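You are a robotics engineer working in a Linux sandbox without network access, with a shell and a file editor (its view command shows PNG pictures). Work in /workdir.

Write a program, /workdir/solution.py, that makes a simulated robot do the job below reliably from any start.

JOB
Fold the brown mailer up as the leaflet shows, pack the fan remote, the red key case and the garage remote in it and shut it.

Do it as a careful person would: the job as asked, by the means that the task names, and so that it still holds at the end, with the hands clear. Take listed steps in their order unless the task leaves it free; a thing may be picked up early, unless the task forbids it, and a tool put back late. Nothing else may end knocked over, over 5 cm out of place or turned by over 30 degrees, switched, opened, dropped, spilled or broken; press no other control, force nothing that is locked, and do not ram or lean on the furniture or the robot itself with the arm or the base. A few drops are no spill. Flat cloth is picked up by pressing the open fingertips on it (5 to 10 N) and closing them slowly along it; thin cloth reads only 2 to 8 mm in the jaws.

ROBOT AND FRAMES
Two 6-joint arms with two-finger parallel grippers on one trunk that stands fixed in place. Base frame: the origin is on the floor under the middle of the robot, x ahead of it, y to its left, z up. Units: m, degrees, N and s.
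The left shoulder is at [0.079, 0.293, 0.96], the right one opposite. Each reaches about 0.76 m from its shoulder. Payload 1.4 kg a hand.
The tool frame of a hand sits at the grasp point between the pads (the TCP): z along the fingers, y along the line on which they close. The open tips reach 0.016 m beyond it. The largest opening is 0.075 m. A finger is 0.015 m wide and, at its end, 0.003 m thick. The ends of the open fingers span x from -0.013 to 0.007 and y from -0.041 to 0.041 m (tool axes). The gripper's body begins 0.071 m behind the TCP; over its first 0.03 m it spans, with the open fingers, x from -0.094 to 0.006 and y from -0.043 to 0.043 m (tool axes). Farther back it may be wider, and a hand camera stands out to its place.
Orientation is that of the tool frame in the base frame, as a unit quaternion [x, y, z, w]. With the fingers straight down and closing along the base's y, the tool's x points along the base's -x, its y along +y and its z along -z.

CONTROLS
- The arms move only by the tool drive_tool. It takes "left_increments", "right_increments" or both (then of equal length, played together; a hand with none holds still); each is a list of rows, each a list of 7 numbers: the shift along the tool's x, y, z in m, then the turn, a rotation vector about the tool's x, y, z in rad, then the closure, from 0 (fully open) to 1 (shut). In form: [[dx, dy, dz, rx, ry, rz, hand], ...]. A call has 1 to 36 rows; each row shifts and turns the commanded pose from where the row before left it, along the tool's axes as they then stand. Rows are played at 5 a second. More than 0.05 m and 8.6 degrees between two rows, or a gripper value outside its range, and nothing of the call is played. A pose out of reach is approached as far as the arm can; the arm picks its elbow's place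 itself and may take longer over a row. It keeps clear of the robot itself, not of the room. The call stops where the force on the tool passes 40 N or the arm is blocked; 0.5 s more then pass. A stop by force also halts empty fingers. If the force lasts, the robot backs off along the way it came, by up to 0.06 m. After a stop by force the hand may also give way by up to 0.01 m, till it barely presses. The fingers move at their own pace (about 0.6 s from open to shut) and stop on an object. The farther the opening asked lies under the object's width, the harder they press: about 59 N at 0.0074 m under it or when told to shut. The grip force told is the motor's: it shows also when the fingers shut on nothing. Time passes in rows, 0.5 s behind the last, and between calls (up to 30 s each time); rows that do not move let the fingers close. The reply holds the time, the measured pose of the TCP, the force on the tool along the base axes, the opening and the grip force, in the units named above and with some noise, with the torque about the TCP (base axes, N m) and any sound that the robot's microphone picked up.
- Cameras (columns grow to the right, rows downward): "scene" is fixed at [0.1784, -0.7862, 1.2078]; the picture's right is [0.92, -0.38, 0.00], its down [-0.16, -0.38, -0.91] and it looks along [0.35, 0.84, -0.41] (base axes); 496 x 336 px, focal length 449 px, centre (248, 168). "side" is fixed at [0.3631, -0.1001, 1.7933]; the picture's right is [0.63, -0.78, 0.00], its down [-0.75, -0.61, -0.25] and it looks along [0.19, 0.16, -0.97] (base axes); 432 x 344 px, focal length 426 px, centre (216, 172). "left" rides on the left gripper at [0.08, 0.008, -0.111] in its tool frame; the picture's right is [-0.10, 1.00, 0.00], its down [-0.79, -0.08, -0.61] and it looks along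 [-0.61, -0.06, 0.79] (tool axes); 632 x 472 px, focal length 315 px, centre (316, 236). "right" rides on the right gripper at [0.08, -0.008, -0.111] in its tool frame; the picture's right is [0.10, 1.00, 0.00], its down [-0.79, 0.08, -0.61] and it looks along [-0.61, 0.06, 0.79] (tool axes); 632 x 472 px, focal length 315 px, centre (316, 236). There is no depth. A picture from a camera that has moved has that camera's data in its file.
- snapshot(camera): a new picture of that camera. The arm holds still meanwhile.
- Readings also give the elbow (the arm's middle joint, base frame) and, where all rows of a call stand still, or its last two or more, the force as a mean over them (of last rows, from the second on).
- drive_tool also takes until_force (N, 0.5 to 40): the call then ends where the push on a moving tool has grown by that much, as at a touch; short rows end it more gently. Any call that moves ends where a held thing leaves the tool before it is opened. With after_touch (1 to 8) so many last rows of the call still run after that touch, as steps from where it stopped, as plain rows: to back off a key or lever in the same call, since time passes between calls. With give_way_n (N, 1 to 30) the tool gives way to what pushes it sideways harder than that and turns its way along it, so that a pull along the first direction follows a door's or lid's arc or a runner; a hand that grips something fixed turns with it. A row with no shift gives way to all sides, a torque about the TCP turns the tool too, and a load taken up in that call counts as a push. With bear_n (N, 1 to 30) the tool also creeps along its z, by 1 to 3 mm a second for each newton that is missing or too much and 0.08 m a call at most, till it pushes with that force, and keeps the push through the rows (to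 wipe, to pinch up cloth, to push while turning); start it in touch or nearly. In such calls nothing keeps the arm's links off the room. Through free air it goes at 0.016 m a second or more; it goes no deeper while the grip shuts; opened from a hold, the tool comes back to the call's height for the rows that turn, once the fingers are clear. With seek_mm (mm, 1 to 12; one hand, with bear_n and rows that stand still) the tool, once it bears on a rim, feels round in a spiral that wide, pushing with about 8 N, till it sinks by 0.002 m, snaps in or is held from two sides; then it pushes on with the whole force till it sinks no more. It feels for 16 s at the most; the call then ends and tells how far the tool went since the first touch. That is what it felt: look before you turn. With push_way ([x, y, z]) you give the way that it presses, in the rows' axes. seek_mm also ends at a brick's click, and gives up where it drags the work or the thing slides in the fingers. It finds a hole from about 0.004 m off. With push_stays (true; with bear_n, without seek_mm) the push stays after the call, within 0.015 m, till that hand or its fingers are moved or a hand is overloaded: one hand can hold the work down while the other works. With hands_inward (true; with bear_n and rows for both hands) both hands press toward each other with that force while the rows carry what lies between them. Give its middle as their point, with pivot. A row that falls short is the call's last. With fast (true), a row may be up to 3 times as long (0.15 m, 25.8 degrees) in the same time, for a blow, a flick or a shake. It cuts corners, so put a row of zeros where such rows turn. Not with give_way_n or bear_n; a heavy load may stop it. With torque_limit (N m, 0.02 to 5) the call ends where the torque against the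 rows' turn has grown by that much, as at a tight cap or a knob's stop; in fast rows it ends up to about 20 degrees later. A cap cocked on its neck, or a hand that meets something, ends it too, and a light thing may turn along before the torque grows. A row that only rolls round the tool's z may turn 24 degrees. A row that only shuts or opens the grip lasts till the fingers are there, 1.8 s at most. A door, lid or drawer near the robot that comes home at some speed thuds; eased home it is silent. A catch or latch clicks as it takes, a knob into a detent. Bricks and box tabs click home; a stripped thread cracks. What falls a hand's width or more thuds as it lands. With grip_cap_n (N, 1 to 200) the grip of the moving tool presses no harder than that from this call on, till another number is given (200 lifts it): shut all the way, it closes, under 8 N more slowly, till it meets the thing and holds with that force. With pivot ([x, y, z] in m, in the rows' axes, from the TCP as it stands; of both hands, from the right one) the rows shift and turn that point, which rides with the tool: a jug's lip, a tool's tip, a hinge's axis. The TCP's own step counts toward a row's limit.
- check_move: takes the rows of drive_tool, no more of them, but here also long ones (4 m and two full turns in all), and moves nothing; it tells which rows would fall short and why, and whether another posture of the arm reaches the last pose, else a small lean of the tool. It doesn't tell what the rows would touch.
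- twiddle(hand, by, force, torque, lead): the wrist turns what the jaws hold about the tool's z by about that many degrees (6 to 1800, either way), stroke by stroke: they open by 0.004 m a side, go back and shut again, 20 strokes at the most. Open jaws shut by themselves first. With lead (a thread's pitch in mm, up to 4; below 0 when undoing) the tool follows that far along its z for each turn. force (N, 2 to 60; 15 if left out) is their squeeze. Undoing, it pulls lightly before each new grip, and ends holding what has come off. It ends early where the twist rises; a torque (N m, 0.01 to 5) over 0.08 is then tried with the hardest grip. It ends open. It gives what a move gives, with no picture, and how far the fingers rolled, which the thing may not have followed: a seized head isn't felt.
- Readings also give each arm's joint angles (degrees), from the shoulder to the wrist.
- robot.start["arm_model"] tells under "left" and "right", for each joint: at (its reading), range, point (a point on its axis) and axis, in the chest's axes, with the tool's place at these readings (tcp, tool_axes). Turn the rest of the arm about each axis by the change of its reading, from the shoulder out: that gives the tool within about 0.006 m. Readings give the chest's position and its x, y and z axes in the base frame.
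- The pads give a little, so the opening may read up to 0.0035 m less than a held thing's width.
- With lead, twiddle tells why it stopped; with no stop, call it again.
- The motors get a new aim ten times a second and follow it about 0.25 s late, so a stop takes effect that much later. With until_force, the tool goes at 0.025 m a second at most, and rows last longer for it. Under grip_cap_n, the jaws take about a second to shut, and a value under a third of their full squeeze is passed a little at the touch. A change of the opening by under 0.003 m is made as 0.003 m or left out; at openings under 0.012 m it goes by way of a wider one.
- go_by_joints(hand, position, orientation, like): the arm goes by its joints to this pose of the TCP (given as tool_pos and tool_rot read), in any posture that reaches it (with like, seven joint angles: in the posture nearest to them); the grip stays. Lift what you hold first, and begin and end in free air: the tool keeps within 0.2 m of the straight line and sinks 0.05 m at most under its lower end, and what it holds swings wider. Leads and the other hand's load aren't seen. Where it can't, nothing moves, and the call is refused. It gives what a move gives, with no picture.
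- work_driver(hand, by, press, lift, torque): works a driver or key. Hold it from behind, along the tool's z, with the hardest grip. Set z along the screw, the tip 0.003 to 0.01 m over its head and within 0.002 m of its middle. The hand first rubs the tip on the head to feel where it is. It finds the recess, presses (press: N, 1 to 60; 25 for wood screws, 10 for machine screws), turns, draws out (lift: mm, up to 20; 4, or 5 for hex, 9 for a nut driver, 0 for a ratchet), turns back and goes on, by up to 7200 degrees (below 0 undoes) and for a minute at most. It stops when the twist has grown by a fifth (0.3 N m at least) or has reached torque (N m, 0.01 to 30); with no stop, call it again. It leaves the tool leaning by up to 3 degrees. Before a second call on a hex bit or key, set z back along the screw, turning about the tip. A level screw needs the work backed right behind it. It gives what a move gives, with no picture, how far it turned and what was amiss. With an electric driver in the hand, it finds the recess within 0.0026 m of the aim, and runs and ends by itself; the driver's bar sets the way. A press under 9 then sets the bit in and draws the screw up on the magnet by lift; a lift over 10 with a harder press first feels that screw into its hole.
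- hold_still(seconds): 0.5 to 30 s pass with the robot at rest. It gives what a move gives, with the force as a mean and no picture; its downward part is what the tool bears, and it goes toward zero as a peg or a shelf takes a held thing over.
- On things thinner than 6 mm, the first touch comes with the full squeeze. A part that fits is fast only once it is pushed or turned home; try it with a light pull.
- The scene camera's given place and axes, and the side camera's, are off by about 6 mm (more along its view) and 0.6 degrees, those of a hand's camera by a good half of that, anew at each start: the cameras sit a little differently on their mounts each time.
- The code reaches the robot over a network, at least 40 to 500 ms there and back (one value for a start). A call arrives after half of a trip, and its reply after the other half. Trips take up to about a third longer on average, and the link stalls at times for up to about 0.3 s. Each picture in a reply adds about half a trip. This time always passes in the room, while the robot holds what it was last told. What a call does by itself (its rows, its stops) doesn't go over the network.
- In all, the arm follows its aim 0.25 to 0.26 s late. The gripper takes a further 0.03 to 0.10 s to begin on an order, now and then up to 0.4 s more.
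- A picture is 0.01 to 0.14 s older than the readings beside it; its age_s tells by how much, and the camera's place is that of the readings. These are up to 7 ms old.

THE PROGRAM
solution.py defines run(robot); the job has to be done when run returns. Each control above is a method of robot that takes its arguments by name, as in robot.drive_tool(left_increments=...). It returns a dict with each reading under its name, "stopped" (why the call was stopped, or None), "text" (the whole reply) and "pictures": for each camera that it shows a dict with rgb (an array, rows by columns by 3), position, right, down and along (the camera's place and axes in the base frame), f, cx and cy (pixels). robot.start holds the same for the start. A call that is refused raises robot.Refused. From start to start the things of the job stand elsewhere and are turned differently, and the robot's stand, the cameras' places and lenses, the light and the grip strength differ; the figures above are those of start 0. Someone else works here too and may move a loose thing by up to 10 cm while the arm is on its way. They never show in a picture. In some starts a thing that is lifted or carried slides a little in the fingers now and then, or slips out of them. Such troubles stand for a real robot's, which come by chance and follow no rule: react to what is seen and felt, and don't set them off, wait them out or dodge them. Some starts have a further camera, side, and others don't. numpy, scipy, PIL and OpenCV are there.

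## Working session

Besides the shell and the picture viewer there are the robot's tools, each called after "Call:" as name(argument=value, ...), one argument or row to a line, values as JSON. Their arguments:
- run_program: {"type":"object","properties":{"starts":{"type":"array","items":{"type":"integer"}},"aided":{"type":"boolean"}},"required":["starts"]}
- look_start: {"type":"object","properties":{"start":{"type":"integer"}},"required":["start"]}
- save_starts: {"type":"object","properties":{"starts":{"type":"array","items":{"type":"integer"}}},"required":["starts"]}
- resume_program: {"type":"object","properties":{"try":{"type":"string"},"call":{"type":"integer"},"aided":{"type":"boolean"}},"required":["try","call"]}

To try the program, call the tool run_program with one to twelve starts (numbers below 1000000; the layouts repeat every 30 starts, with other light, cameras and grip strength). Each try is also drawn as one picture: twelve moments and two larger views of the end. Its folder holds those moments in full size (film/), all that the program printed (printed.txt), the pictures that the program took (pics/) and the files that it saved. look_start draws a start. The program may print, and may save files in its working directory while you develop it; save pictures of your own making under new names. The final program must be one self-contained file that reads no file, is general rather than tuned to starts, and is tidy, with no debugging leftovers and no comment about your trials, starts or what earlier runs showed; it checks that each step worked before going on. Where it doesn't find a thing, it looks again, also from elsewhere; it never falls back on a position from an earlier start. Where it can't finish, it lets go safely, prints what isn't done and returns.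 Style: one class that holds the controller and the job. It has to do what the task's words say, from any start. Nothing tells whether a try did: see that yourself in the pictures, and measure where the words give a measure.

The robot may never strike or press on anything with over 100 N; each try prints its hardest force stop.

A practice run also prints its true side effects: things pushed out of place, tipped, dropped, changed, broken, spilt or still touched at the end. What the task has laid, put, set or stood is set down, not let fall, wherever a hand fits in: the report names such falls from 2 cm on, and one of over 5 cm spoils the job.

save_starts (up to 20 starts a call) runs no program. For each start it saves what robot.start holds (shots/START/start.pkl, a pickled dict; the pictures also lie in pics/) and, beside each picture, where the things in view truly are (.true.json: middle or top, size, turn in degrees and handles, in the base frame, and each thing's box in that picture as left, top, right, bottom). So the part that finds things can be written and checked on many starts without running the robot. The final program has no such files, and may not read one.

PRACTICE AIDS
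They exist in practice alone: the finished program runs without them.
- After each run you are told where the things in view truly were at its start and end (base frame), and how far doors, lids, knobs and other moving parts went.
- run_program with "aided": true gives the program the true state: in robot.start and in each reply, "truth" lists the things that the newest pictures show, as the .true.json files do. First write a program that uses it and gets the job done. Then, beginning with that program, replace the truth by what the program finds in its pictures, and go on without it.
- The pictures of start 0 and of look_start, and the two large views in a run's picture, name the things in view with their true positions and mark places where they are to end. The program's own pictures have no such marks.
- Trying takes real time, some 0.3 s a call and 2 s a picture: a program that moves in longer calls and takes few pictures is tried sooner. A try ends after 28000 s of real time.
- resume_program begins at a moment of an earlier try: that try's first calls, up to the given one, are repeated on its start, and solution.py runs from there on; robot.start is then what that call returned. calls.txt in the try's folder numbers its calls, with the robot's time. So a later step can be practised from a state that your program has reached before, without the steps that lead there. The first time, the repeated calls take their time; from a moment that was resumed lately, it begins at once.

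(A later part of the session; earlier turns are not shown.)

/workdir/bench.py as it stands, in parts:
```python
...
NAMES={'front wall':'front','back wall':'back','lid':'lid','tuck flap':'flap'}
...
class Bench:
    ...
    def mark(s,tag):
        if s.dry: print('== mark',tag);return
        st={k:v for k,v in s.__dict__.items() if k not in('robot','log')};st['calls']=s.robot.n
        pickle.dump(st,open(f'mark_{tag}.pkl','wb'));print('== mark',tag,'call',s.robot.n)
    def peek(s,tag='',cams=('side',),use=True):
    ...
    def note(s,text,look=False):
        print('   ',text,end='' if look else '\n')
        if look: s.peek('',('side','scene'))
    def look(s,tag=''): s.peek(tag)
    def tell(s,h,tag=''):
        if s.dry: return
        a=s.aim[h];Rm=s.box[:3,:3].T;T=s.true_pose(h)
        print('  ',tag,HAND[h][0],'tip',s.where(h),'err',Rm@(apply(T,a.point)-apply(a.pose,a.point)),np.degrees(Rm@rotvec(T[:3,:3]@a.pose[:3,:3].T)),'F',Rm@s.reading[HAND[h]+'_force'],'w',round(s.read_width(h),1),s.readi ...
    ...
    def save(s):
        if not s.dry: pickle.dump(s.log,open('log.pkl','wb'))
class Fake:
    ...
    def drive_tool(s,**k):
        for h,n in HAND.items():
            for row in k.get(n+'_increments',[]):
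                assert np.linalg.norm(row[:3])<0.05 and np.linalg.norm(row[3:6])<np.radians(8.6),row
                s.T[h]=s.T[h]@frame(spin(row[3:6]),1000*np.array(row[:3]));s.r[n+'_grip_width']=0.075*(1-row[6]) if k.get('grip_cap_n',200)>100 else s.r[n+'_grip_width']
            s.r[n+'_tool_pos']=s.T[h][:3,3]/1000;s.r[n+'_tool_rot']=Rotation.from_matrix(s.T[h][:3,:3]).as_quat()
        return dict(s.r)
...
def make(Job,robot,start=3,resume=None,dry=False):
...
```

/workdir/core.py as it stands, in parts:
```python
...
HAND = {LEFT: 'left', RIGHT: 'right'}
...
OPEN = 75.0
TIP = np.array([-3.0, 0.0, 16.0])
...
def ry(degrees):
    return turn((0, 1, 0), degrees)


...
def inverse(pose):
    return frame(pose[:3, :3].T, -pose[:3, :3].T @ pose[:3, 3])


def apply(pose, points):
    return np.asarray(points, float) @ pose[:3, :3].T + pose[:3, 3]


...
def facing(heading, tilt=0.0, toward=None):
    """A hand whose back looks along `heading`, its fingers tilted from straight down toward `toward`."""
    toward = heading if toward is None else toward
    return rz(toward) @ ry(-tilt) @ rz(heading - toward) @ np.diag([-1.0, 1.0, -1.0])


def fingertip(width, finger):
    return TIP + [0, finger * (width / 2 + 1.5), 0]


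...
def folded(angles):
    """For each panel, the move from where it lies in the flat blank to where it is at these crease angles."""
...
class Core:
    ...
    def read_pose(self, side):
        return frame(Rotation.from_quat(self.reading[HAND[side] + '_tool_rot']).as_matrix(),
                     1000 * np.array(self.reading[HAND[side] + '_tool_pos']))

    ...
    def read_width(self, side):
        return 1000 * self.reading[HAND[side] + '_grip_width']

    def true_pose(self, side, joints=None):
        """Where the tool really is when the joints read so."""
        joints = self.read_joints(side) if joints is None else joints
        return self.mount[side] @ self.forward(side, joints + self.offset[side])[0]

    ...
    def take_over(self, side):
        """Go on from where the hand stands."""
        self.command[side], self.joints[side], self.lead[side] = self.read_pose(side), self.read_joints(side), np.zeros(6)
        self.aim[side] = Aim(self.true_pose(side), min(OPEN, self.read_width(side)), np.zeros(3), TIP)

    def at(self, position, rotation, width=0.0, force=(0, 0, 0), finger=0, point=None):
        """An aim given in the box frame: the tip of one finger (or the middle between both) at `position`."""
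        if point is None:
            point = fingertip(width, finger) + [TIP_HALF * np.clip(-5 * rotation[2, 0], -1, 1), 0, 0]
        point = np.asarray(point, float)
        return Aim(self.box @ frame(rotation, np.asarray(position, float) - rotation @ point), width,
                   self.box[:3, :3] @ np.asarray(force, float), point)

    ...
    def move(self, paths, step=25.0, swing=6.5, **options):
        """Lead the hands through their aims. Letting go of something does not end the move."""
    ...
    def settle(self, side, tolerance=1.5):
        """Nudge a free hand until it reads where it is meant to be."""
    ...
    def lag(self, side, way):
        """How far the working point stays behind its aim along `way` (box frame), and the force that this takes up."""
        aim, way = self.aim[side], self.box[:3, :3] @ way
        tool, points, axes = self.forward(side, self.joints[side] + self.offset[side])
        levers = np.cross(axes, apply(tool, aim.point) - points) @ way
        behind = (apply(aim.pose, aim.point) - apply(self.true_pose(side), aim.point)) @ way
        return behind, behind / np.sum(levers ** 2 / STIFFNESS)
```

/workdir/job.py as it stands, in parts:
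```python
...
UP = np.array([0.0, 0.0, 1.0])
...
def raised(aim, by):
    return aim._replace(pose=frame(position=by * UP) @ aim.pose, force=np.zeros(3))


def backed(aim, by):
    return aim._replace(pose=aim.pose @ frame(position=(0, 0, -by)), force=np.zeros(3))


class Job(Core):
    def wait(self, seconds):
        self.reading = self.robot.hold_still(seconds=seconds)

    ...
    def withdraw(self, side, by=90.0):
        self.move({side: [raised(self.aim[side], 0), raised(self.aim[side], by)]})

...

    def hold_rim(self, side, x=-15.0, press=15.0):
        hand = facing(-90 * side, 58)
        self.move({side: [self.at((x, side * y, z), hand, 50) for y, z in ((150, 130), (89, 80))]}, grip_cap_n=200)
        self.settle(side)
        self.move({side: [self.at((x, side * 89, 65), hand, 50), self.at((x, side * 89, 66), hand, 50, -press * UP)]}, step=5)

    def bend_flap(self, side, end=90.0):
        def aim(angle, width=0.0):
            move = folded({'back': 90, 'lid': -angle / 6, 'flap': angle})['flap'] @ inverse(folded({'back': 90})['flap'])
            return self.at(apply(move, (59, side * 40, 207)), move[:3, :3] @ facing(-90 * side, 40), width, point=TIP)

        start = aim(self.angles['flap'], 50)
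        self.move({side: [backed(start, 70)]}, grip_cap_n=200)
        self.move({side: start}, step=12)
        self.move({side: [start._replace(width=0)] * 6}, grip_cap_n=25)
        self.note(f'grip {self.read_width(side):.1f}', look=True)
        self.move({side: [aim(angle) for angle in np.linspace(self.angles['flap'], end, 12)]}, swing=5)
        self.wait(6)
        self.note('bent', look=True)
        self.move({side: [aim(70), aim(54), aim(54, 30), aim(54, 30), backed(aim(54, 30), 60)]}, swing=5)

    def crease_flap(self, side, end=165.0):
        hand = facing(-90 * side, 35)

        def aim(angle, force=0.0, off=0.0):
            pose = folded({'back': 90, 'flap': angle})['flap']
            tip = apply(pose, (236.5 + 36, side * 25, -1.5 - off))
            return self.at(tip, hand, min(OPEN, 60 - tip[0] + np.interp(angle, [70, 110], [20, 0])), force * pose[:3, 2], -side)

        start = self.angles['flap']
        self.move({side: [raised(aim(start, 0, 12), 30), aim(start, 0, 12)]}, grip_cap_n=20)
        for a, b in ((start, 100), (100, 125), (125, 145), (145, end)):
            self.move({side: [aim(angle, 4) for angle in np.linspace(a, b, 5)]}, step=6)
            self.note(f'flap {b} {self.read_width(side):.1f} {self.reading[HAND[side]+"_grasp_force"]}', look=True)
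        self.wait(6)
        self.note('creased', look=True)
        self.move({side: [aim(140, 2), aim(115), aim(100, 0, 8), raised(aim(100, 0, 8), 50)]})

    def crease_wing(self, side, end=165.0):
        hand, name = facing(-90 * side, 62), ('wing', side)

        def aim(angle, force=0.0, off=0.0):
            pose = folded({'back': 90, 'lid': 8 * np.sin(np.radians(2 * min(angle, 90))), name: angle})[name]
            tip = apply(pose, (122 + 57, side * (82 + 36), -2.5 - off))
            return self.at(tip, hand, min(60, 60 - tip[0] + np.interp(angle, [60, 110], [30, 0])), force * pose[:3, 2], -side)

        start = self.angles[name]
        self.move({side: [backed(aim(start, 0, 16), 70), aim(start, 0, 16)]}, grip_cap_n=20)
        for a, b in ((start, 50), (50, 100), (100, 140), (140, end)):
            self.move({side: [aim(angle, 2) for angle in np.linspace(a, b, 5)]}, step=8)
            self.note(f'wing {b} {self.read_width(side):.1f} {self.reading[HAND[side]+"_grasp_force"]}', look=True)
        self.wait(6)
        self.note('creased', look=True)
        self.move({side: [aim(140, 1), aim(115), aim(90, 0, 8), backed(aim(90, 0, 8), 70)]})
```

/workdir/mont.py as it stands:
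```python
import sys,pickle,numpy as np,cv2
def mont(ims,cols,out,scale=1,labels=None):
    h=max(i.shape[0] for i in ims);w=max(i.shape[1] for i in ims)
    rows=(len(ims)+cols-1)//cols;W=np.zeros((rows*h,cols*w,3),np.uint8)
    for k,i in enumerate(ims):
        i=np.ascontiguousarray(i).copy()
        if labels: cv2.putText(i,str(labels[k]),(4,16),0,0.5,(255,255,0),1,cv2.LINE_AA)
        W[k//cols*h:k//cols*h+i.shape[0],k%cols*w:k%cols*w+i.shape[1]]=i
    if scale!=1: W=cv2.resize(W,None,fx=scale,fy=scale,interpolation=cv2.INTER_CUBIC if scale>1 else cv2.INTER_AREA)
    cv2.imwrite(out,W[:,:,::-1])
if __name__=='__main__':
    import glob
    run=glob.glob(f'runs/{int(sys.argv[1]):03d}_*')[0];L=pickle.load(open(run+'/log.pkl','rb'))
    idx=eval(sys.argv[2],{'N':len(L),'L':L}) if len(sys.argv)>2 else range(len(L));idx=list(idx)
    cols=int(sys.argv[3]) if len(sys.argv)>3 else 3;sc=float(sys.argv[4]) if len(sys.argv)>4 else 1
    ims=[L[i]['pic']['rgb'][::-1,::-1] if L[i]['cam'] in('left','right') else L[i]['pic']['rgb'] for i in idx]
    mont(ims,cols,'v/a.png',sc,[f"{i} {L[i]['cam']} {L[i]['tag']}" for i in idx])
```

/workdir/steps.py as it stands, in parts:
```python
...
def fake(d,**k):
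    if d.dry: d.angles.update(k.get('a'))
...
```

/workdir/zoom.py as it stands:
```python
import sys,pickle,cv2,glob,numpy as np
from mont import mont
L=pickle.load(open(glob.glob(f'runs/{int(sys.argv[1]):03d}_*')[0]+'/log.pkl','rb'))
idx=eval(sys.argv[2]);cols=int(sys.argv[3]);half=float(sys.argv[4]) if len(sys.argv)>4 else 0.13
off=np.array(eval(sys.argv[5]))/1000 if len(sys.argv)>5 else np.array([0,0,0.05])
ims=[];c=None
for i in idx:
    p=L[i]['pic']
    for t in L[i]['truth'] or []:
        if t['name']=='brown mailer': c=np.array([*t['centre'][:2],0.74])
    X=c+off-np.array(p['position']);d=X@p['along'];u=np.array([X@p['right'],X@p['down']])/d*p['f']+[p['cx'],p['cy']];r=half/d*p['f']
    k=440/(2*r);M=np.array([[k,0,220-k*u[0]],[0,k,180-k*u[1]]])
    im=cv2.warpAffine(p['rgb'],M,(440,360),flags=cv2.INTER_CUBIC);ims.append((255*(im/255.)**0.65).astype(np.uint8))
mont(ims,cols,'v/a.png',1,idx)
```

```bash
cd /workdir; python3 - <<'E'
s=open('job.py').read()
a=s.index("    def hold_rim");b=s.index("    def bend_flap")
s=s[:a]+'''    def hold_wall(self, side):
        def aim(height, width, press=0.0):
            return self.at((-15, side * 89.7, height), facing(0, 52), width, -press * UP, point=TIP)

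        self.move({side: [self.at((-30, side * 170, 130), facing(0, 52), 40, point=TIP), aim(100, 40)]}, grip_cap_n=200)
        self.move({side: aim(46, 40)}, step=12)
        self.settle(side)
        self.move({side: [aim(46, 0)] * 6 + [aim(46, 0, 10)]}, grip_cap_n=35)

    def let_go(self, side):
        aim = raised(self.aim[side], 0)
        self.move({side: [aim] + [aim._replace(width=34)] * 3 + [raised(aim._replace(width=34), 55)]}, step=12)
        self.move({side: self.at((-30, side * 200, 130), facing(0, 45), 40, point=TIP)})

'''+s[b:]
s+='''
    def shut_lid(self, side):
        def steer(lid, flap=108.0, force=3.0, off=0.0, loose=0.0):
            poses = folded({'back': 90, 'lid': lid, 'flap': flap})
            hand = ry(-0.62 * lid) @ facing(-90 * side, 35)
            tip = apply(poses['flap'], (236.5 + 27, side * 10, -1.5 - off))
            normal, across = poses['lid'][:3, 2], ry(-0.62 * lid)[:, 0]
            width = (apply(poses['lid'], (200, 0, 0)) - tip) @ normal / (across @ normal) - 1.5
            return self.at(tip, hand, width + loose, force * poses['flap'][:3, 2], -side)

        def press(lid, force):
            pose = folded({'back': 90, 'lid': lid})['lid']
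            return self.at(apply(pose, (214, side * 10, 0)), facing(-90 * side, 35), 50, force * pose[:3, 2], side)

        start = steer(0, self.angles['flap'], 0, 12, 16)
        self.move({side: [raised(start, 40), start]}, grip_cap_n=20)
        self.move({side: steer(0)}, step=5)
        self.note('pinched', look=True)
        for a, b in ((0, 28), (28, 48), (48, 60), (60, 72)):
            self.move({side: [steer(lid) for lid in np.linspace(a, b, 5)[1:]]}, step=7)
            self.note(f'lid {b} {self.read_width(side):.1f} {self.reading[HAND[side]+"_grasp_force"]}', look=True)
        self.move({side: press(73, 1.5)}, step=7)
        self.note('turned', look=True)
        self.move({side: [press(lid, 3) for lid in (80, 85, 90)]}, step=5)
        self.note('down', look=True)
        for force in (8, 15, 24):
            self.move({side: [press(90, force)] * 3})
            self.note(f'press {force}', look=True)
            self.tell(side)
            if 'click' in self.reading['text']:
                break
        self.wait(6)
        self.withdraw(side)
'''
s=s.replace("def crease_flap(self, side, end=165.0):","def crease_flap(self, side, end=143.0):").replace("((start, 100), (100, 125), (125, 145), (145, end))","((start, 100), (100, end))")
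s=s.replace("[aim(140, 2), aim(115), aim(100, 0, 8), raised(aim(100, 0, 8), 50)]","[aim(115, 1.5), aim(95), aim(85, 0, 8), raised(aim(85, 0, 8), 50)]")
s=s.replace("def crease_wing(self, side, end=165.0):","def crease_wing(self, side, end=152.0):").replace("((start, 50), (50, 100), (100, 140), (140, end))","((start, 50), (50, 100), (100, end))")
s=s.replace("[aim(140, 1), aim(115), aim(90, 0, 8), backed(aim(90, 0, 8), 70)]","[aim(125, 1), aim(105), aim(85, 0, 8), backed(aim(85, 0, 8), 70)]")
open('job.py','w').write(s)
E
cat > solution.py <<'E'
import sys; sys.path.insert(0,'/workdir')
from steps import *
def run(robot,dry=False):
    d=make(Job,robot,3,resume=(68,'bent'),dry=dry)
    try: job(d)
    finally: d.save()
def job(d):
    d.withdraw(1,30);d.hold_wall(1);d.look('held')
    d.crease_flap(-1);fake(d,a={'flap':88});d.look('flap');d.mark('flap')
    for s in (-1,1):
        if s==1:
            d.let_go(1);d.hold_wall(-1);d.look('held')
        d.move({s:[d.at((10,s*220,200),facing(-90*s,50),50)]})
        d.crease_wing(s);fake(d,a={('wing',s):92});d.look('wing');d.mark(f'wing{s}')
        if d.angles['wing',s]<84: return
    d.move({1:d.at((-30,230,170),facing(-30,20),OPEN)});d.let_go(-1)
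    d.move({-1:d.at((10,-170,240),facing(90,35),50)});d.look('ready');d.mark('ready')
    d.shut_lid(-1);d.wait(5);d.peek('end',('side','scene'));d.mark('shut')
if __name__=='__main__': run(Fake(),True)
E
python3 solution.py | cut -c1-250 | sed 's/touch . [LR][TOI] [^;]*;\?//g;s/touch . [LR][FB]E[^;]*;\?//g' | grep -E "WARN.*[a-z]|mark|Err"
```

```text
  WARN 379     touch r TF -1 fing+1
  WARN 380     touch r TF -1 fing-1; touch r LID 0 fing-1
  WARN 382     touch r LID 1 fing-1; touch r TF -1 fing+1
== mark flap
  WARN 385     touch r RW -1 fing+1
  WARN 386     touch r RW 3 fing-1
  WARN 387     touch r RW -1 fing-1; touch r LID -1 fing-1; touch r TF -1 fing+1
  WARN 389     touch r LID -1 fing-1; touch r TF 1 fing+1; touch r RW -1 fing-1
== mark wing-1
  WARN 397 touch l LW -0 fing-1;    
  WARN 398     touch l LW 3 fing+1
  WARN 399 touch l LW -1 fing+1;     touch l LID -1 fing+1; touch l TF -1 fing-1
  WARN 401 touch l LID -1 fing+1; touch l TF 1 fing-1; touch l LW -1 fing+1;    
== mark wing1
== mark ready
  WARN 407 touch r LID 3 fing-1; touch r TF -1 fing+1
  WARN 408 touch r LID 2 fing-1; touch r TF -1 fing-1
  WARN 409 touch r TF -1 fing-1
== mark shut
```

```bash
cd /workdir; sed -i "s/hand, name = facing(-90 \* side, 62), ('wing', side)/hand, name = facing(-90 * side, 69), ('wing', side)/; s/(122 + 57, side \* (82 + 36), -2.5 - off)/(122 + 53, side * (82 + 34), -2.5 - off)/" job.py; python3 solution.py | cut -c1-250 | sed 's/touch . [LR][TOI] [^;]*;\?//g;s/touch . [LR][FB]E[^;]*;\?//g' | grep -E "WARN.*(TF|[A-Z]{5})|Err"
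```

```text
  WARN 379     touch r TF -1 fing+1
  WARN 380     touch r TF -1 fing-1; touch r LID 0 fing-1
  WARN 382     touch r LID 1 fing-1; touch r TF -1 fing+1
  WARN 384     LIMIT 3 ('right', 5)
  WARN 387     touch r RW -1 fing-1; touch r LID -1 fing-1; touch r TF 2 fing+1
  WARN 399 touch l LW -1 fing+1;     touch l LID -1 fing+1; touch l TF 2 fing-1
  WARN 407 touch r LID 3 fing-1; touch r TF -1 fing+1
  WARN 408 touch r LID 2 fing-1; touch r TF -1 fing-1
  WARN 409 touch r TF -1 fing-1
```

Call:
resume_program(
  try="068_start3",
  call=373,
  aided=true,
)

```text
start 3: the program ran to its end; ended at 779 s after 35 calls; force stops 1, the hardest at 40 N; side effects: parcel left side is still touched; parcel left inner is still touched; picture: runs/069_start3/film.png
truly, at the start (base frame, m): brown mailer middle [0.422, -0.046, 0.741], turned -88.0 degrees; fan remote middle [0.529, 0.18, 0.748], turned -78.0 degrees; brown mailer inside top [0.426, -0.046, 0.743], turned -88.0 degrees; red key case middle [0.342, -0.4, 0.748], turned 69.0 degrees; garage remote middle [0.316, 0.246, 0.748], turned 164.0 degrees; brown mailer right front ear middle [0.337, -0.165, 0.741], turned to -0.0 degrees (shut 90.0, open 0.0); brown mailer front wall middle [0.332, -0.049, 0.741], turned to 0.0 degrees (shut 90.0, open 0.0); brown mailer left front ear middle [0.328, 0.067, 0.741], turned to -0.0 degrees (shut 90.0, open 0.0); brown mailer right outer wall middle [0.427, -0.171, 0.741], turned to -0.0 degrees (shut 90.0, open 0.0); brown mailer right wall top middle [0.428, -0.206, 0.741], turned to 0.0 degrees (shut 90.0, open 0.0); brown mailer left wall top middle [0.416, 0.114, 0.741], turned to 0.0 degrees (shut 90.0, open 0.0); brown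 mailer left outer wall middle [0.417, 0.079, 0.741], turned to -0.0 degrees (shut 90.0, open 0.0); brown mailer left inner wall middle [0.415, 0.148, 0.741], turned to 0.0 degrees (shut 90.0, open 0.0); brown mailer right inner wall middle [0.429, -0.24, 0.741], turned to 0.0 degrees (shut 90.0, open 0.0); brown mailer right back ear middle [0.515, -0.159, 0.741], turned to 0.0 degrees (shut 90.0, open 0.0); brown mailer back wall middle [0.513, -0.042, 0.741], turned to -0.0 degrees (shut 90.0, open 0.0)
truly, at the end (base frame, m): brown mailer middle [0.409, -0.046, 0.741], turned -95.0 degrees; fan remote middle [0.417, 0.008, 0.751], turned -95.0 degrees; brown mailer inside top [0.413, -0.046, 0.743], turned -95.0 degrees; red key case middle [0.404, -0.095, 0.751], turned 85.0 degrees; garage remote middle [0.41, -0.043, 0.751], turned -96.0 degrees; brown mailer left front ear middle [0.384, 0.047, 0.772], turned to 89.6 degrees (shut 90.0, open 0.0); brown mailer left wall top middle [0.417, 0.044, 0.805], turned to 85.9 degrees (shut 90.0, open 0.0); brown mailer left inner wall middle [0.417, 0.041, 0.774], turned to 94.5 degrees (shut 90.0, open 0.0); brown mailer left outer wall middle [0.417, 0.047, 0.773], turned to 90.0 degrees (shut 90.0, open 0.0); brown mailer right lid wing middle [0.45, -0.155, 0.862], turned to 11.3 degrees (shut 90.0, open 0.0); brown mailer front wall middle [0.35, -0.04, 0.773], turned to 89.5 degrees (shut 90.0, open 0.0); brown mailer left lid wing middle [0.474, 0.054, 0.863], turned to -0.0 degrees (shut 90.0, open 0.0); brown mailer back wall middle [0.467, -0.051, 0.773], turned to 91.0 degrees (shut 90.0, open 0.0); brown mailer right wall top middle [0.401, -0.135, 0.805], turned to 88.9 degrees (shut 90.0, open 0.0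); brown mailer lid middle [0.464, -0.051, 0.862], turned to 1.1 degrees (shut 90.0, open 0.0); brown mailer right outer wall middle [0.4, -0.139, 0.773], turned to 89.6 degrees (shut 90.0, open 0.0)
truly, parts that move: brown mailer right front ear turns from 90 (shut) to 0 (open) degrees: -0 at the start, -0 to -0 on the way, -0 at the end; brown mailer front wall turns from 90 (shut) to 0 (open) degrees: 0 at the start, 0 to 89.5 on the way, 89.5 at the end; brown mailer left front ear turns from 90 (shut) to 0 (open) degrees: -0 at the start, -0 to 89.6 on the way, 89.6 at the end; brown mailer right outer wall turns from 90 (shut) to 0 (open) degrees: -0 at the start, -0 to 89.6 on the way, 89.6 at the end; brown mailer right wall top turns from 90 (shut) to 0 (open) degrees: 0 at the start, 0 to 88.9 on the way, 88.9 at the end; brown mailer left wall top turns from 90 (shut) to 0 (open) degrees: 0 at the start, 0 to 85.9 on the way, 85.9 at the end; brown mailer left outer wall turns from 90 (shut) to 0 (open) degrees: -0 at the start, -0 to 90.4 on the way, 90 at the end; brown mailer left inner wall turns from 90 (shut) to 0 (open) degrees: 0 at the start, 0 to 94.8 on the way, 94.5 at the end
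  [0] held t 735.9 FW89 BW89 LID-1 TF49 LO90 LT86 LI95 RT89 RI90 | ([0.417, -0.042, 0.741], -1.0, 0)
    flap 100 41.8 0.7  [2]  t 741.7 FW89 BW90 LID6 TF96 LO90 LT86 LI95 RT89 RI90 | ([0.417, -0.042, 0.741], -1.0, 0)
    flap 143.0 27.4 0.7  [4]  t 744.8 FW89 BW88 LID-4 TF146 LO90 LT86 LI95 RT89 RI90 | ([0.417, -0.042, 0.741], -1.0, 0)
    creased  [6]  t 752.4 FW90 BW88 LID-4 TF146 LO90 LT86 LI95 RT89 RI90 | ([0.417, -0.042, 0.741], -1.0, 0)
  [7] flap t 755.0 FW90 BW89 LID-1 TF87 LO90 LT86 LI95 RT89 RI90 | ([0.417, -0.042, 0.741], -1.0, 0)
== mark flap call 392
  WARN 394 LIMIT -0 ('right', 5)
    wing 50 59.9 0.1  [9]  t 762.7 FW90 BW91 LID8 LO90 LT86 LI95 RO90 RT89 RI90 RW20 | ([0.415, -0.043, 0.742], -2.0, 0)
    wing 100 40.3 0.1  [11]  t 765.8 FW90 BW91 LID10 LO90 LT86 LI94 RO90 RT89 RI90 RW20 | ([0.415, -0.042, 0.743], -2.0, 1)
    wing 152.0 20.4 0.1  [13]  t 768.4 FW90 LID8 TF87 LO90 LT86 LI94 RO90 RT89 RI90 RW19 | ([0.415, -0.042, 0.741], -2.0, 0)
    creased  [15]  t 776.0 FW90 LID8 TF87 LO90 LT86 LI94 RO90 RT89 RI90 RW19 | ([0.415, -0.042, 0.741], -2.0, 0)
  [16] wing t 778.8 FW90 BW91 LID1 LO90 LT86 LI94 RO90 RT89 RI90 RW11 | ([0.409, -0.046, 0.741], -5.0, 0)
== mark wing-1 call 408
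```

```bash
cd /workdir
python3 - <<'E'
s=open('job.py').read()
a=s.index("    def crease_wing");b=s.index("    def shut_lid")
s=s[:a]+'''    def crease_wing(self, side, end=152.0):
        name = 'wing', side

        def aim(angle, force=0.0, off=0.0):
            give = force * np.interp(angle, [0, 30, 60, 100], [3, 7, 6, 0])
            pose = folded({'back': 90, name: angle})[name]
            reach = np.interp(angle, [60, 120], [40, 34])
            tip = apply(pose, (122 + 55, side * (82 + reach), -2.5 - off)) - (give, 0, 0)
            hand = facing(-90 * side, np.interp(angle, [0, 100], [56, 69]))
            return self.at(tip, hand, min(60, 60 - tip[0] + np.interp(angle, [60, 110], [30, 0])), force * pose[:3, 2], -side)

        start = self.angles[name]
        self.move({side: [backed(aim(start, 0, 16), 50), aim(start, 0, 16)]}, grip_cap_n=20)
        for a, b in ((start, 45), (45, 70), (70, 100), (100, end)):
            self.move({side: [aim(angle, 2) for angle in np.linspace(a, b, 5)]}, step=8)
            self.note(f'wing {b} {self.read_width(side):.1f} {self.reading[HAND[side]+"_grasp_force"]}', look=True)
        self.wait(6)
        self.note('creased', look=True)
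        self.move({side: [aim(125, 1), aim(105), aim(85, 0, 8), backed(aim(85, 0, 8), 70)]})

'''+s[b:]
open('job.py','w').write(s)
s=open('solution.py').read()
s=s.replace("resume=(68,'bent')","resume=(69,'flap')").replace("""    d.withdraw(1,30);d.hold_wall(1);d.look('held')
    d.crease_flap(-1);fake(d,a={'flap':88});d.look('flap');d.mark('flap')
""","")
open('solution.py','w').write(s)
E
python3 solution.py | cut -c1-250 | sed 's/touch . [LR][TOI] [^;]*;\?//g;s/touch . [LR][FB]E[^;]*;\?//g' | grep -E "WARN.*(TF|[A-Z]{5})|Err"
```

```text
  WARN 398     touch r RW -1 fing-1; touch r LID -1 fing-1; touch r TF 1 fing-1
  WARN 411 touch l LW -1 fing+1;     touch l LID -1 fing+1; touch l TF 1 fing+1
  WARN 419 touch r TF -1 fing+1; touch r LID 3 fing-1
  WARN 420 touch r LID 2 fing-1; touch r TF -1 fing+1
  WARN 421 touch r TF -1 fing-1
```

Call:
resume_program(
  try="069_start3",
  call=392,
  aided=true,
)

```text
start 3: the program ran to its end; ended at 888 s after 88 calls; force stops 0; side effects: none; picture: runs/070_start3/film.png
truly, at the start (base frame, m): brown mailer middle [0.422, -0.046, 0.741], turned -88.0 degrees; fan remote middle [0.529, 0.18, 0.748], turned -78.0 degrees; brown mailer inside top [0.426, -0.046, 0.743], turned -88.0 degrees; red key case middle [0.342, -0.4, 0.748], turned 69.0 degrees; garage remote middle [0.316, 0.246, 0.748], turned 164.0 degrees; brown mailer right front ear middle [0.337, -0.165, 0.741], turned to -0.0 degrees (shut 90.0, open 0.0); brown mailer front wall middle [0.332, -0.049, 0.741], turned to 0.0 degrees (shut 90.0, open 0.0); brown mailer left front ear middle [0.328, 0.067, 0.741], turned to -0.0 degrees (shut 90.0, open 0.0); brown mailer right outer wall middle [0.427, -0.171, 0.741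], turned to -0.0 degrees (shut 90.0, open 0.0); brown mailer right wall top middle [0.428, -0.206, 0.741], turned to 0.0 degrees (shut 90.0, open 0.0); brown mailer left wall top middle [0.416, 0.114, 0.741], turned to 0.0 degrees (shut 90.0, open 0.0); brown mailer left outer wall middle [0.417, 0.079, 0.741], turned to -0.0 degrees (shut 90.0, open 0.0); brown mailer left inner wall middle [0.415, 0.148, 0.741], turned to 0.0 degrees (shut 90.0, open 0.0); brown mailer right inner wall middle [0.429, -0.24, 0.741], turned to 0.0 degrees (shut 90.0, open 0.0); brown mailer right back ear middle [0.515, -0.159, 0.741], turned to 0.0 degrees (shut 90.0, open 0.0); brown mailer back wall middle [0.513, -0.042, 0.741], turned to -0.0 degrees (shut 90.0, open 0.0)
truly, at the end (base frame, m): brown mailer middle [0.406, -0.043, 0.741], turned -95.0 degrees; fan remote middle [0.414, 0.011, 0.751], turned -96.0 degrees; garage remote middle [0.407, -0.041, 0.751], turned -96.0 degrees; brown mailer tuck flap middle [0.346, -0.038, 0.854], turned to 67.5 degrees (shut 90.0, open 0.0); brown mailer lid middle [0.417, -0.044, 0.837], turned to 54.3 degrees (shut 90.0, open 0.0); brown mailer right lid wing middle [0.396, -0.125, 0.818], turned to 89.1 degrees (shut 90.0, open 0.0); brown mailer front wall middle [0.348, -0.038, 0.773], turned to 90.8 degrees (shut 90.0, open 0.0); brown mailer right wall top middle [0.398, -0.133, 0.805], turned to 87.8 degrees (shut 90.0, open 0.0); brown mailer left lid wing middle [0.41, 0.039, 0.818], turned to 89.0 degrees (shut 90.0, open 0.0); brown mailer right inner wall middle [0.399, -0.129, 0.774], turned to 91.5 degrees (shut 90.0, open 0.0); brown mailer left wall top middle [0.414, 0.046, 0.805], turned to 84.6 degrees (shut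 90.0, open 0.0); brown mailer right outer wall middle [0.398, -0.137, 0.773], turned to 89.6 degrees (shut 90.0, open 0.0); brown mailer back wall middle [0.464, -0.049, 0.773], turned to 91.2 degrees (shut 90.0, open 0.0); brown mailer left inner wall middle [0.414, 0.043, 0.774], turned to 94.7 degrees (shut 90.0, open 0.0); brown mailer left outer wall middle [0.415, 0.05, 0.773], turned to 89.6 degrees (shut 90.0, open 0.0)
truly, parts that move: brown mailer right front ear turns from 90 (shut) to 0 (open) degrees: -0 at the start, -0 to -0 on the way, -0 at the end; brown mailer front wall turns from 90 (shut) to 0 (open) degrees: 0 at the start, 0 to 91.2 on the way, 90.8 at the end; brown mailer left front ear turns from 90 (shut) to 0 (open) degrees: -0 at the start, -0 to 90 on the way, 89.5 at the end; brown mailer right outer wall turns from 90 (shut) to 0 (open) degrees: -0 at the start, -0 to 90.4 on the way, 89.6 at the end; brown mailer right wall top turns from 90 (shut) to 0 (open) degrees: 0 at the start, 0 to 89.1 on the way, 87.8 at the end; brown mailer left wall top turns from 90 (shut) to 0 (open) degrees: 0 at the start, 0 to 85.7 on the way, 84.6 at the end; brown mailer left outer wall turns from 90 (shut) to 0 (open) degrees: -0 at the start, -0 to 90.4 on the way, 89.6 at the end; brown mailer left inner wall turns from 90 (shut) to 0 (open) degrees: 0 at the start, 0 to 94.8 on the way, 94.7 at the end
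0 BW91 LBE90 LO90 LT85 LI95 LW30 RO90 RT89 RI91 RW89 | ([0.413, -0.04, 0.742], -1.0, 0)
    wing 70 59.9 0.1  [15]  t 811.4 FW90 LID5 LBE90 LO90 LT85 LI95 LW66 RO90 RT89 RI91 RW89 | ([0.412, -0.04, 0.742], 0.0, 0)
    wing 100 44.8 0.0  [17]  t 813.9 FW90 LID2 LBE90 LO90 LT85 LI95 LW90 RO90 RT89 RI91 RW89 | ([0.413, -0.04, 0.742], 0.0, 0)
    wing 152.0 20.7 1.4  [19]  t 816.9 FW90 LID-2 TF87 LBE90 LT85 LI95 LW150 RO90 RT89 RI91 RW89 | ([0.414, -0.041, 0.742], -1.0, 0)
    creased  [21]  t 824.5 FW90 LID-2 TF87 LBE90 LT85 LI95 LW150 RO90 RT89 RI91 RW89 | ([0.414, -0.041, 0.742], -1.0, 0)
  [22] wing t 827.3 FW90 BW89 LBE90 LO90 LT85 LW89 RO90 RT89 RI91 RW89 | ([0.414, -0.041, 0.741], -1.0, 0)
== mark wing1 call 439
  [23] ready t 840.2 TF87 LFE90 LBE90 LO90 LT85 LI95 LW89 RO90 RT88 RW89 | ([0.414, -0.041, 0.741], -1.0, 0)
== mark ready call 444
    pinched  [25]  t 845.0 FW90 BW89 TF120 LBE90 LT85 LW89 RO90 RT88 RI92 RW89 | ([0.414, -0.041, 0.741], -1.0, 0)
    lid 28 27.4 0.7  [27]  t 849.0 FW90 BW91 LID15 TF121 LT85 LI95 LW89 RO90 RT88 RI92 RW89 | ([0.414, -0.041, 0.741], -1.0, 0)
    lid 48 27.4 1.6  [29]  t 852.2 FW90 BW91 LID27 TF126 LT85 LI95 LW89 RO90 RT88 RI92 RW89 | ([0.414, -0.041, 0.741], -1.0, 0)
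    lid 60 27.4 1.4  [31]  t 854.6 FW90 BW91 LID42 TF130 LT85 LI95 LW89 RO90 RT88 RI92 RW89 | ([0.415, -0.041, 0.741], -1.0, 0)
    lid 72 30.3 1.1  [33]  t 857.5 FW90 BW91 LID53 TF130 LFE90 LT85 LW89 RO90 RT88 RI92 RW89 | ([0.42, -0.039, 0.741], -2.0, 0)
    turned  [35]  t 860.5 FW90 BW91 LID67 TF87 LFE90 LT85 LW89 RO90 RT88 RI92 RW89 | ([0.415, -0.04, 0.741], -4.0, 0)
    down  [37]  t 863.5 FW91 BW91 LID85 TF66 LFE90 LT85 LW89 RO90 RT88 RI92 RW89 | ([0.407, -0.043, 0.741], -5.0, 0)
    press 8  [39]  t 865.9 FW91 BW91 LID86 TF61 LFE90 LT85 LW89 RO90 RT88 RI92 RW89 | ([0.407, -0.043, 0.741], -5.0, 0)
    r tip [-26.   -6.7  71.2] err [7.  3.3 5.2] [ 0.9 -2.1  0.1] F [2.8 1.1 7.8] w 49.6 0.2
    press 15  [41]  t 868.4 FW91 BW91 LID86 TF58 LFE90 LT85 LW89 RO90 RT88 RI92 RW89 | ([0.407, -0.043, 0.741], -5.0, 0)
    r tip [-27.7  -8.2  69.1] err [5.3 1.8 3.1] [ 0.6 -1.8 -0.1] F [ 2.   1.6 11.6] w 49.6 1.1
    press 24  [43]  t 871.0 FW91 BW91 LID86 TF50 LFE90 LT85 LW89 RO90 RT88 RI92 RW89 | ([0.407, -0.043, 0.741], -5.0, 0)
    r tip [-31.4 -10.2  64.6] err [ 1.6 -0.2 -1.4] [ 0.1 -1.1  0.1] F [ 1.8  2.5 18.8] w 50.0 1.6
  [45] end t 887.6 FW91 BW91 LID54 TF68 LFE90 LT85 LW89 RO90 RT88 RI92 RW89 | ([0.406, -0.043, 0.741], -5.0, 0)
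== mark shut call 480
```

```bash
cd /workdir
python3 zoom.py 70 "[25,27,29,31,33,35]" 3 0.13 "[0,0,110]"
```

```text
(no output)
```

View /workdir/v/a.png

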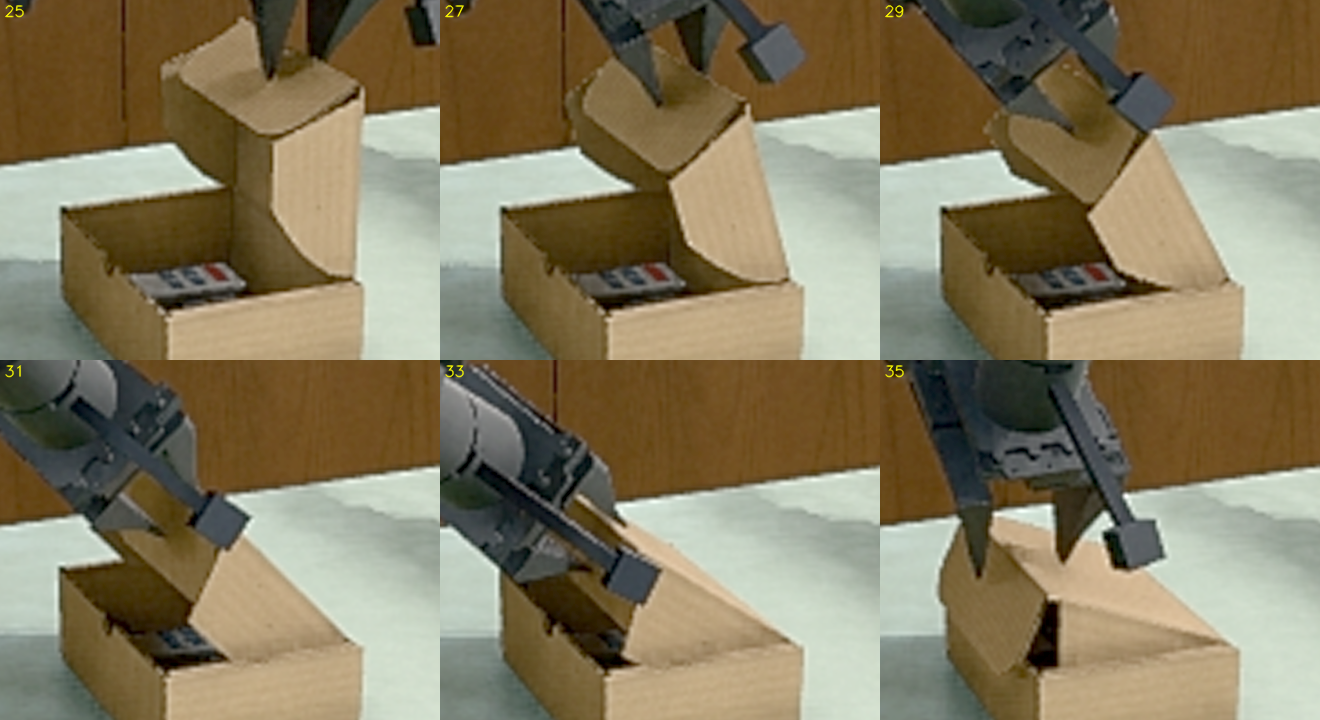

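```bash
cd /workdir; cat > t1.py <<'E'
from chk import *
import pickle
d=make(Job,Fake(3),3,resume=(70,'ready'),dry=False)
L=pickle.load(open(glob.glob('runs/070_*')[0]+'/log.pkl','rb'))
side=-1
for i,lid in ((25,0),(27,28),(29,48),(31,60),(33,72)):
    d.reading=L[i]['r'];T=inverse(d.box)@d.true_pose(side);w=d.read_width(side)
    poses = folded({'back': 90, 'lid': lid, 'flap': 108})
    tip = apply(poses['flap'], (236.5 + 27, side * 10, -1.5))
    A={NAMES[t['name'][13:]]:t['now'] for j in(i-1,i) for t in L[j]['truth'] if 'now' in t}
    P=folded({'back':90,**A})
    f=apply(T,fingertip(w,1)+[5.5,0,0]);r=apply(T,fingertip(w,-1)+[5.5,0,0])
    print(lid,'aim',tip,'front',f,'in flap',apply(inverse(P['flap']),f)-[236.5,0,0],'rear in lid',apply(inverse(P['lid']),r)-[236.5,0,0],'tilt',round(np.degrees(np.arctan2(T[0,2],-T[2,2]))),L[i]['r']['right_force'],A['lid'],A['flap'])
E
python3 t1.py
```

```text
0 aim [ 32.4 -10.  173.5] front [ 35.1 -11.3 170.2] in flap [ 26.2 -11.3  -3.6] rear in lid [ -8.5 -11.4  -3.3] tilt 1 [4.0, 0.3, 4.1] 0.6 120.4
28 aim [-15.7 -10.  148.3] front [  2.3 -10.9 156.6] in flap [ 28.5 -10.9  -3.5] rear in lid [ -7.8 -11.4  -1.8] tilt 22 [2.7, -0.4, 2.6] 15.3 121.1
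48 aim [-39.8 -10.  117.7] front [-13.7  -9.5 142.1] in flap [28.7 -9.5 -3.8] rear in lid [ -8.2 -11.   -2.2] tilt 38 [2.0, -2.5, 6.0] 26.9 125.5
60 aim [-48.7 -10.   96. ] front [-29.   -5.9 116.8] in flap [31.9 -5.9 -3.1] rear in lid [-17.5  -7.1  -1.5] tilt 44 [-0.4, -0.9, 4.5] 42.0 130.1
72 aim [-52.9 -10.   72.9] front [-32.2  -3.6  96.2] in flap [35.2 -3.6  2.3] rear in lid [-25.4  -5.4  -5. ] tilt 52 [-0.1, -0.6, 3.1] 53.1 129.5
```

```bash
cd /workdir; python3 - <<'E'
s=open('job.py').read()
a=s.index("    def shut_lid")
s=s[:a]+'''    def shut_lid(self, side):
        def inward(lid):
            return folded({'back': 90, 'lid': lid})['lid'][:3, 2]

        def steer(lid, push=0.0, flap=116.0, off=0.0, loose=0.0):
            poses, pitch = folded({'back': 90, 'lid': lid, 'flap': flap}), ry(-0.55 * lid)
            tip = apply(poses['flap'], (236.5 + 28, side * 10, -1.5 - off))
            width = (apply(poses['lid'], (200, 0, 0)) - tip) @ inward(lid) / (pitch[:, 0] @ inward(lid)) - 1.5
            force = push * inward(lid) - (not off) * poses['lid'][:3, 0]
            return self.at(tip, pitch @ facing(-90 * side, 35), width + loose, force, -side)

        def press(lid, force):
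            pose = folded({'back': 90, 'lid': lid})['lid']
            return self.at(apply(pose, (216, side * 10, 0)), facing(-90 * side, 35), 50, force * inward(lid), side)

        start = steer(0, 0, self.angles['flap'], 12, 16)
        self.move({side: [raised(start, 40), start]}, grip_cap_n=20)
        self.move({side: steer(0)}, step=5)
        self.note('pinched', look=True)
        push, lid = 0.0, 0
        for goal in (12, 24, 36, 48, 58, 66, 72, 72):
            self.move({side: [steer(angle, push + (angle - lid) / 30) for angle in np.linspace(lid, goal, 4)[1:]]}, step=7)
            behind, missing = self.lag(side, inward(goal))
            push, lid = push + (goal - lid) / 30 + 0.8 * missing, goal
            self.note(f'lid {goal} behind {behind:.1f} push {push:.1f} w {self.read_width(side):.1f} {self.reading[HAND[side]+"_grasp_force"]}', look=True)
        self.move({side: press(73, push)}, step=7)
        self.note('turned', look=True)
        self.move({side: [press(lid, push + 1) for lid in (80, 85, 90)]}, step=5)
        self.note('down', look=True)
        for force in (10, 17, 25):
            if 'click' in self.reading['text']:
                break
            self.move({side: [press(90, force)] * 3})
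            self.note(f'press {force}', look=True)
            self.tell(side)
        self.wait(6)
        self.withdraw(side)
'''
open('job.py','w').write(s)
E
cat > solution.py <<'E'
import sys; sys.path.insert(0,'/workdir')
from steps import *
def run(robot,dry=False):
    d=make(Job,robot,3,resume=(70,'ready'),dry=dry)
    try: job(d)
    finally: d.save()
def job(d):
    d.shut_lid(-1);d.wait(5);d.peek('end',('side','scene'));d.mark('shut')
    if d.dry: return
    # what a shortfall does to the commanded pose
    def show(t): print(t,'cmd',d.command[1][:3,3],'read',d.read_pose(1)[:3,3],[ (k,v) for k,v in d.reading.items() if 'reach' in k])
    d.move({1:d.at((50,230,170),facing(0,0),50)});show('a')
    def raw(rows): d.reading=d.robot.drive_tool(left_increments=[[*r,0,0,0,0.3] for r in rows])
    raw([(-0.03,0,0)]*6);show('out 180');print(d.reading['text'][:400])
    raw([(0.03,0,0)]*6);show('back 180')
    d.take_over(1);d.move({1:d.at((50,230,170),facing(0,0),50)});show('a')
    raw([(-0.03,0,0)]*6+[(0.03,0,0)]*6);show('out and back')
    raw([(0,0,0)]*2);show('still')
if __name__=='__main__': run(Fake(),True)
E
python3 solution.py | cut -c1-250 | grep -E "WARN.*([A-Z]{5})|Err"
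```

```text
(no output)
```

Call:
resume_program(
  try="070_start3",
  call=444,
  aided=true,
)

```text
start 3: the program ran to its end; ended at 908 s after 54 calls; force stops 0; side effects: none; picture: runs/071_start3/film.png
truly, at the start (base frame, m): brown mailer middle [0.422, -0.046, 0.741], turned -88.0 degrees; fan remote middle [0.529, 0.18, 0.748], turned -78.0 degrees; brown mailer inside top [0.426, -0.046, 0.743], turned -88.0 degrees; red key case middle [0.342, -0.4, 0.748], turned 69.0 degrees; garage remote middle [0.316, 0.246, 0.748], turned 164.0 degrees; brown mailer right front ear middle [0.337, -0.165, 0.741], turned to -0.0 degrees (shut 90.0, open 0.0); brown mailer front wall middle [0.332, -0.049, 0.741], turned to 0.0 degrees (shut 90.0, open 0.0); brown mailer left front ear middle [0.328, 0.067, 0.741], turned to -0.0 degrees (shut 90.0, open 0.0); brown mailer right outer wall middle [0.427, -0.171, 0.741], turned to -0.0 degrees (shut 90.0, open 0.0); brown mailer right wall top middle [0.428, -0.206, 0.741], turned to 0.0 degrees (shut 90.0, open 0.0); brown mailer left wall top middle [0.416, 0.114, 0.741], turned to 0.0 degrees (shut 90.0, open 0.0); brown mailer left outer wall middle [0.417, 0.079, 0.741], turned to -0.0 degrees (shut 90.0, open 0.0); brown mailer left inner wall middle [0.415, 0.148, 0.741], turned to 0.0 degrees (shut 90.0, open 0.0); brown mailer right inner wall middle [0.429, -0.24, 0.741], turned to 0.0 degrees (shut 90.0, open 0.0); brown mailer right back ear middle [0.515, -0.159, 0.741], turned to 0.0 degrees (shut 90.0, open 0.0); brown mailer back wall middle [0.513, -0.042, 0.741], turned to -0.0 degrees (shut 90.0, open 0.0)
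truly, at the end (base frame, m): brown mailer middle [0.429, -0.041, 0.741], turned -91.0 degrees; brown mailer lid middle [0.429, -0.041, 0.802], turned to 91.0 degrees (shut 90.0, open 0.0); brown mailer front wall middle [0.369, -0.039, 0.773], turned to 89.2 degrees (shut 90.0, open 0.0); brown mailer tuck flap middle [0.372, -0.039, 0.772], turned to 88.6 degrees (shut 90.0, open 0.0); brown mailer right wall top middle [0.427, -0.131, 0.805], turned to 87.8 degrees (shut 90.0, open 0.0); brown mailer right lid wing middle [0.427, -0.123, 0.779], turned to 89.1 degrees (shut 90.0, open 0.0); brown mailer right inner wall middle [0.427, -0.127, 0.774], turned to 91.5 degrees (shut 90.0, open 0.0); brown mailer left wall top middle [0.431, 0.049, 0.805], turned to 84.6 degrees (shut 90.0, open 0.0); brown mailer right outer wall middle [0.427, -0.134, 0.773], turned to 89.6 degrees (shut 90.0, open 0.0); brown mailer left lid wing middle [0.431, 0.042, 0.779], turned to 89.1 degrees (shut 90.0, open 0.0); brown mailer left front ear middle [0.398, 0.05, 0.772], turned to 89.5 degrees (shut 90.0, open 0.0); brown mailer back wall middle [0.487, -0.042, 0.773], turned to 91.2 degrees (shut 90.0, open 0.0); brown mailer left inner wall middle [0.431, 0.046, 0.774], turned to 94.7 degrees (shut 90.0, open 0.0); brown mailer left outer wall middle [0.431, 0.053, 0.773], turned to 89.6 degrees (shut 90.0, open 0.0); mailer leaflet middle [0.824, -0.05, 0.873], turned -90.0 degrees
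truly, parts that move: brown mailer right front ear turns from 90 (shut) to 0 (open) degrees: -0 at the start, -0 to -0 on the way, -0 at the end; brown mailer front wall turns from 90 (shut) to 0 (open) degrees: 0 at the start, 0 to 89.6 on the way, 89.2 at the end; brown mailer left front ear turns from 90 (shut) to 0 (open) degrees: -0 at the start, -0 to 89.9 on the way, 89.5 at the end; brown mailer right outer wall turns from 90 (shut) to 0 (open) degrees: -0 at the start, -0 to 90.4 on the way, 89.6 at the end; brown mailer right wall top turns from 90 (shut) to 0 (open) degrees: 0 at the start, 0 to 89.1 on the way, 87.8 at the end; brown mailer left wall top turns from 90 (shut) to 0 (open) degrees: 0 at the start, 0 to 85.7 on the way, 84.6 at the end; brown mailer left outer wall turns from 90 (shut) to 0 (open) degrees: -0 at the start, -0 to 90.3 on the way, 89.6 at the end; brown mailer left inner wall turns from 90 (shut) to 0 (open) degrees: 0 at the start, 0 to 94.8 on the way, 94.7 at the end
 BW91 LID72 TF102 LFE90 LO90 LT85 LI95 LW89 RO90 RT88 RI92 RW89 | ([0.429, -0.041, 0.741], -1.0, 0)
    down  [21]  t 872.7 FW89 BW91 LID89 TF90 LFE90 LO90 LT85 LI95 LW89 RO90 RT88 RI92 RW89 | ([0.429, -0.041, 0.741], -1.0, 0)
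    press 10  [23]  t 875.3 FW89 BW91 LID91 TF89 LFE90 LO90 LT85 LI95 LW89 RO90 RT88 RI92 RW89 | ([0.429, -0.041, 0.741], -1.0, 0)
    r tip [-34.8 -10.6  62. ] err [ 0.2 -0.6 -4. ] [-0.6 -0.2 -0.2] F [ 1.3 -0.4 11.8] w 50.0 0.0
    press 17  [25]  t 877.8 FW89 BW91 LID91 TF89 LFE90 LO90 LT85 LI95 LW89 RO90 RT88 RI92 RW89 | ([0.429, -0.041, 0.741], -1.0, 0)
    r tip [-36.7 -11.2  60.3] err [-1.7 -1.2 -5.7] [-0.8  0.2  0. ] F [ 0.2  0.5 16.6] w 50.0 0.2
    press 25  [27]  t 880.4 FW89 BW91 LID91 TF89 LFE90 LO90 LT85 LI95 LW89 RO90 RT88 RI92 RW89 | ([0.429, -0.041, 0.741], -1.0, 0)
    r tip [-40.8 -13.3  55.4] err [ -5.8  -3.3 -10.6] [-1.3  1.1 -0.1] F [ 1.3  1.6 22.5] w 50.0 0.7
  [29] end t 897.2 FW89 BW91 LID91 TF89 LFE90 LO90 LT85 LI95 LW89 RO90 RT88 RI92 RW89 | ([0.429, -0.041, 0.741], -1.0, 0)
== mark shut call 492
  WARN 493 LIMIT -0 ('left', 3)
a cmd [478.3 195.5 921.3] read [475.9 193.2 924.1] []
  ! 494 left hand out of reach, approached as far as the arm can: row 1 (row 1: joint 4 at its end (1 is at the shoulder); short by 0.027 m and 0.0 degrees)
out 180 cmd [478.3 195.5 921.3] read [478.2 192.9 922.3] [('left hand out of reach, approached as far as the arm can', 'row 1 (row 1: joint 4 at its end (1 is at the shoulder); short by 0.027 m and 0.0 degrees)')]
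t: 901.5
left_tool_pos: [0.4782, 0.1929, 0.9223]
left_tool_rot: [0.003, 1.0, -0.008, -0.013]
left_force: [-5.9, 1.0, -2.6]
left_ft_torque: [0.0, 0.03, -0.04]
left_grip_width: 0.0525
left_grasp_force: 0.1
left_joint angles: [12.7, 53.2, 0.0, 40.8, 87.3, 88.8, 12.3]
left_elbow: [0.2861, 0.2489, 1.118]
left hand out of reach, approached as far as the arm can: row 1 (row 1: joint 4 at its end (1 is at
back 180 cmd [478.3 195.5 921.3] read [302.2 193.3 923.4] []
  WARN 496 LIMIT -0 ('left', 3)
a cmd [478.1 195.  921.3] read [475.1 195.6 925.9] []
  ! 497 left hand out of reach, approached as far as the arm can: row 1 (row 1: joint 4 at its end (1 is at the shoulder); short by 0.028 m and 0.0 degrees)
out and back cmd [478.1 195.  921.3] read [477.1 195.8 924.5] [('left hand out of reach, approached as far as the arm can', 'row 1 (row 1: joint 4 at its end (1 is at the shoulder); short by 0.028 m and 0.0 degrees)')]
still cmd [478.1 195.  921.3] read [477.1 195.8 924.5] []
```

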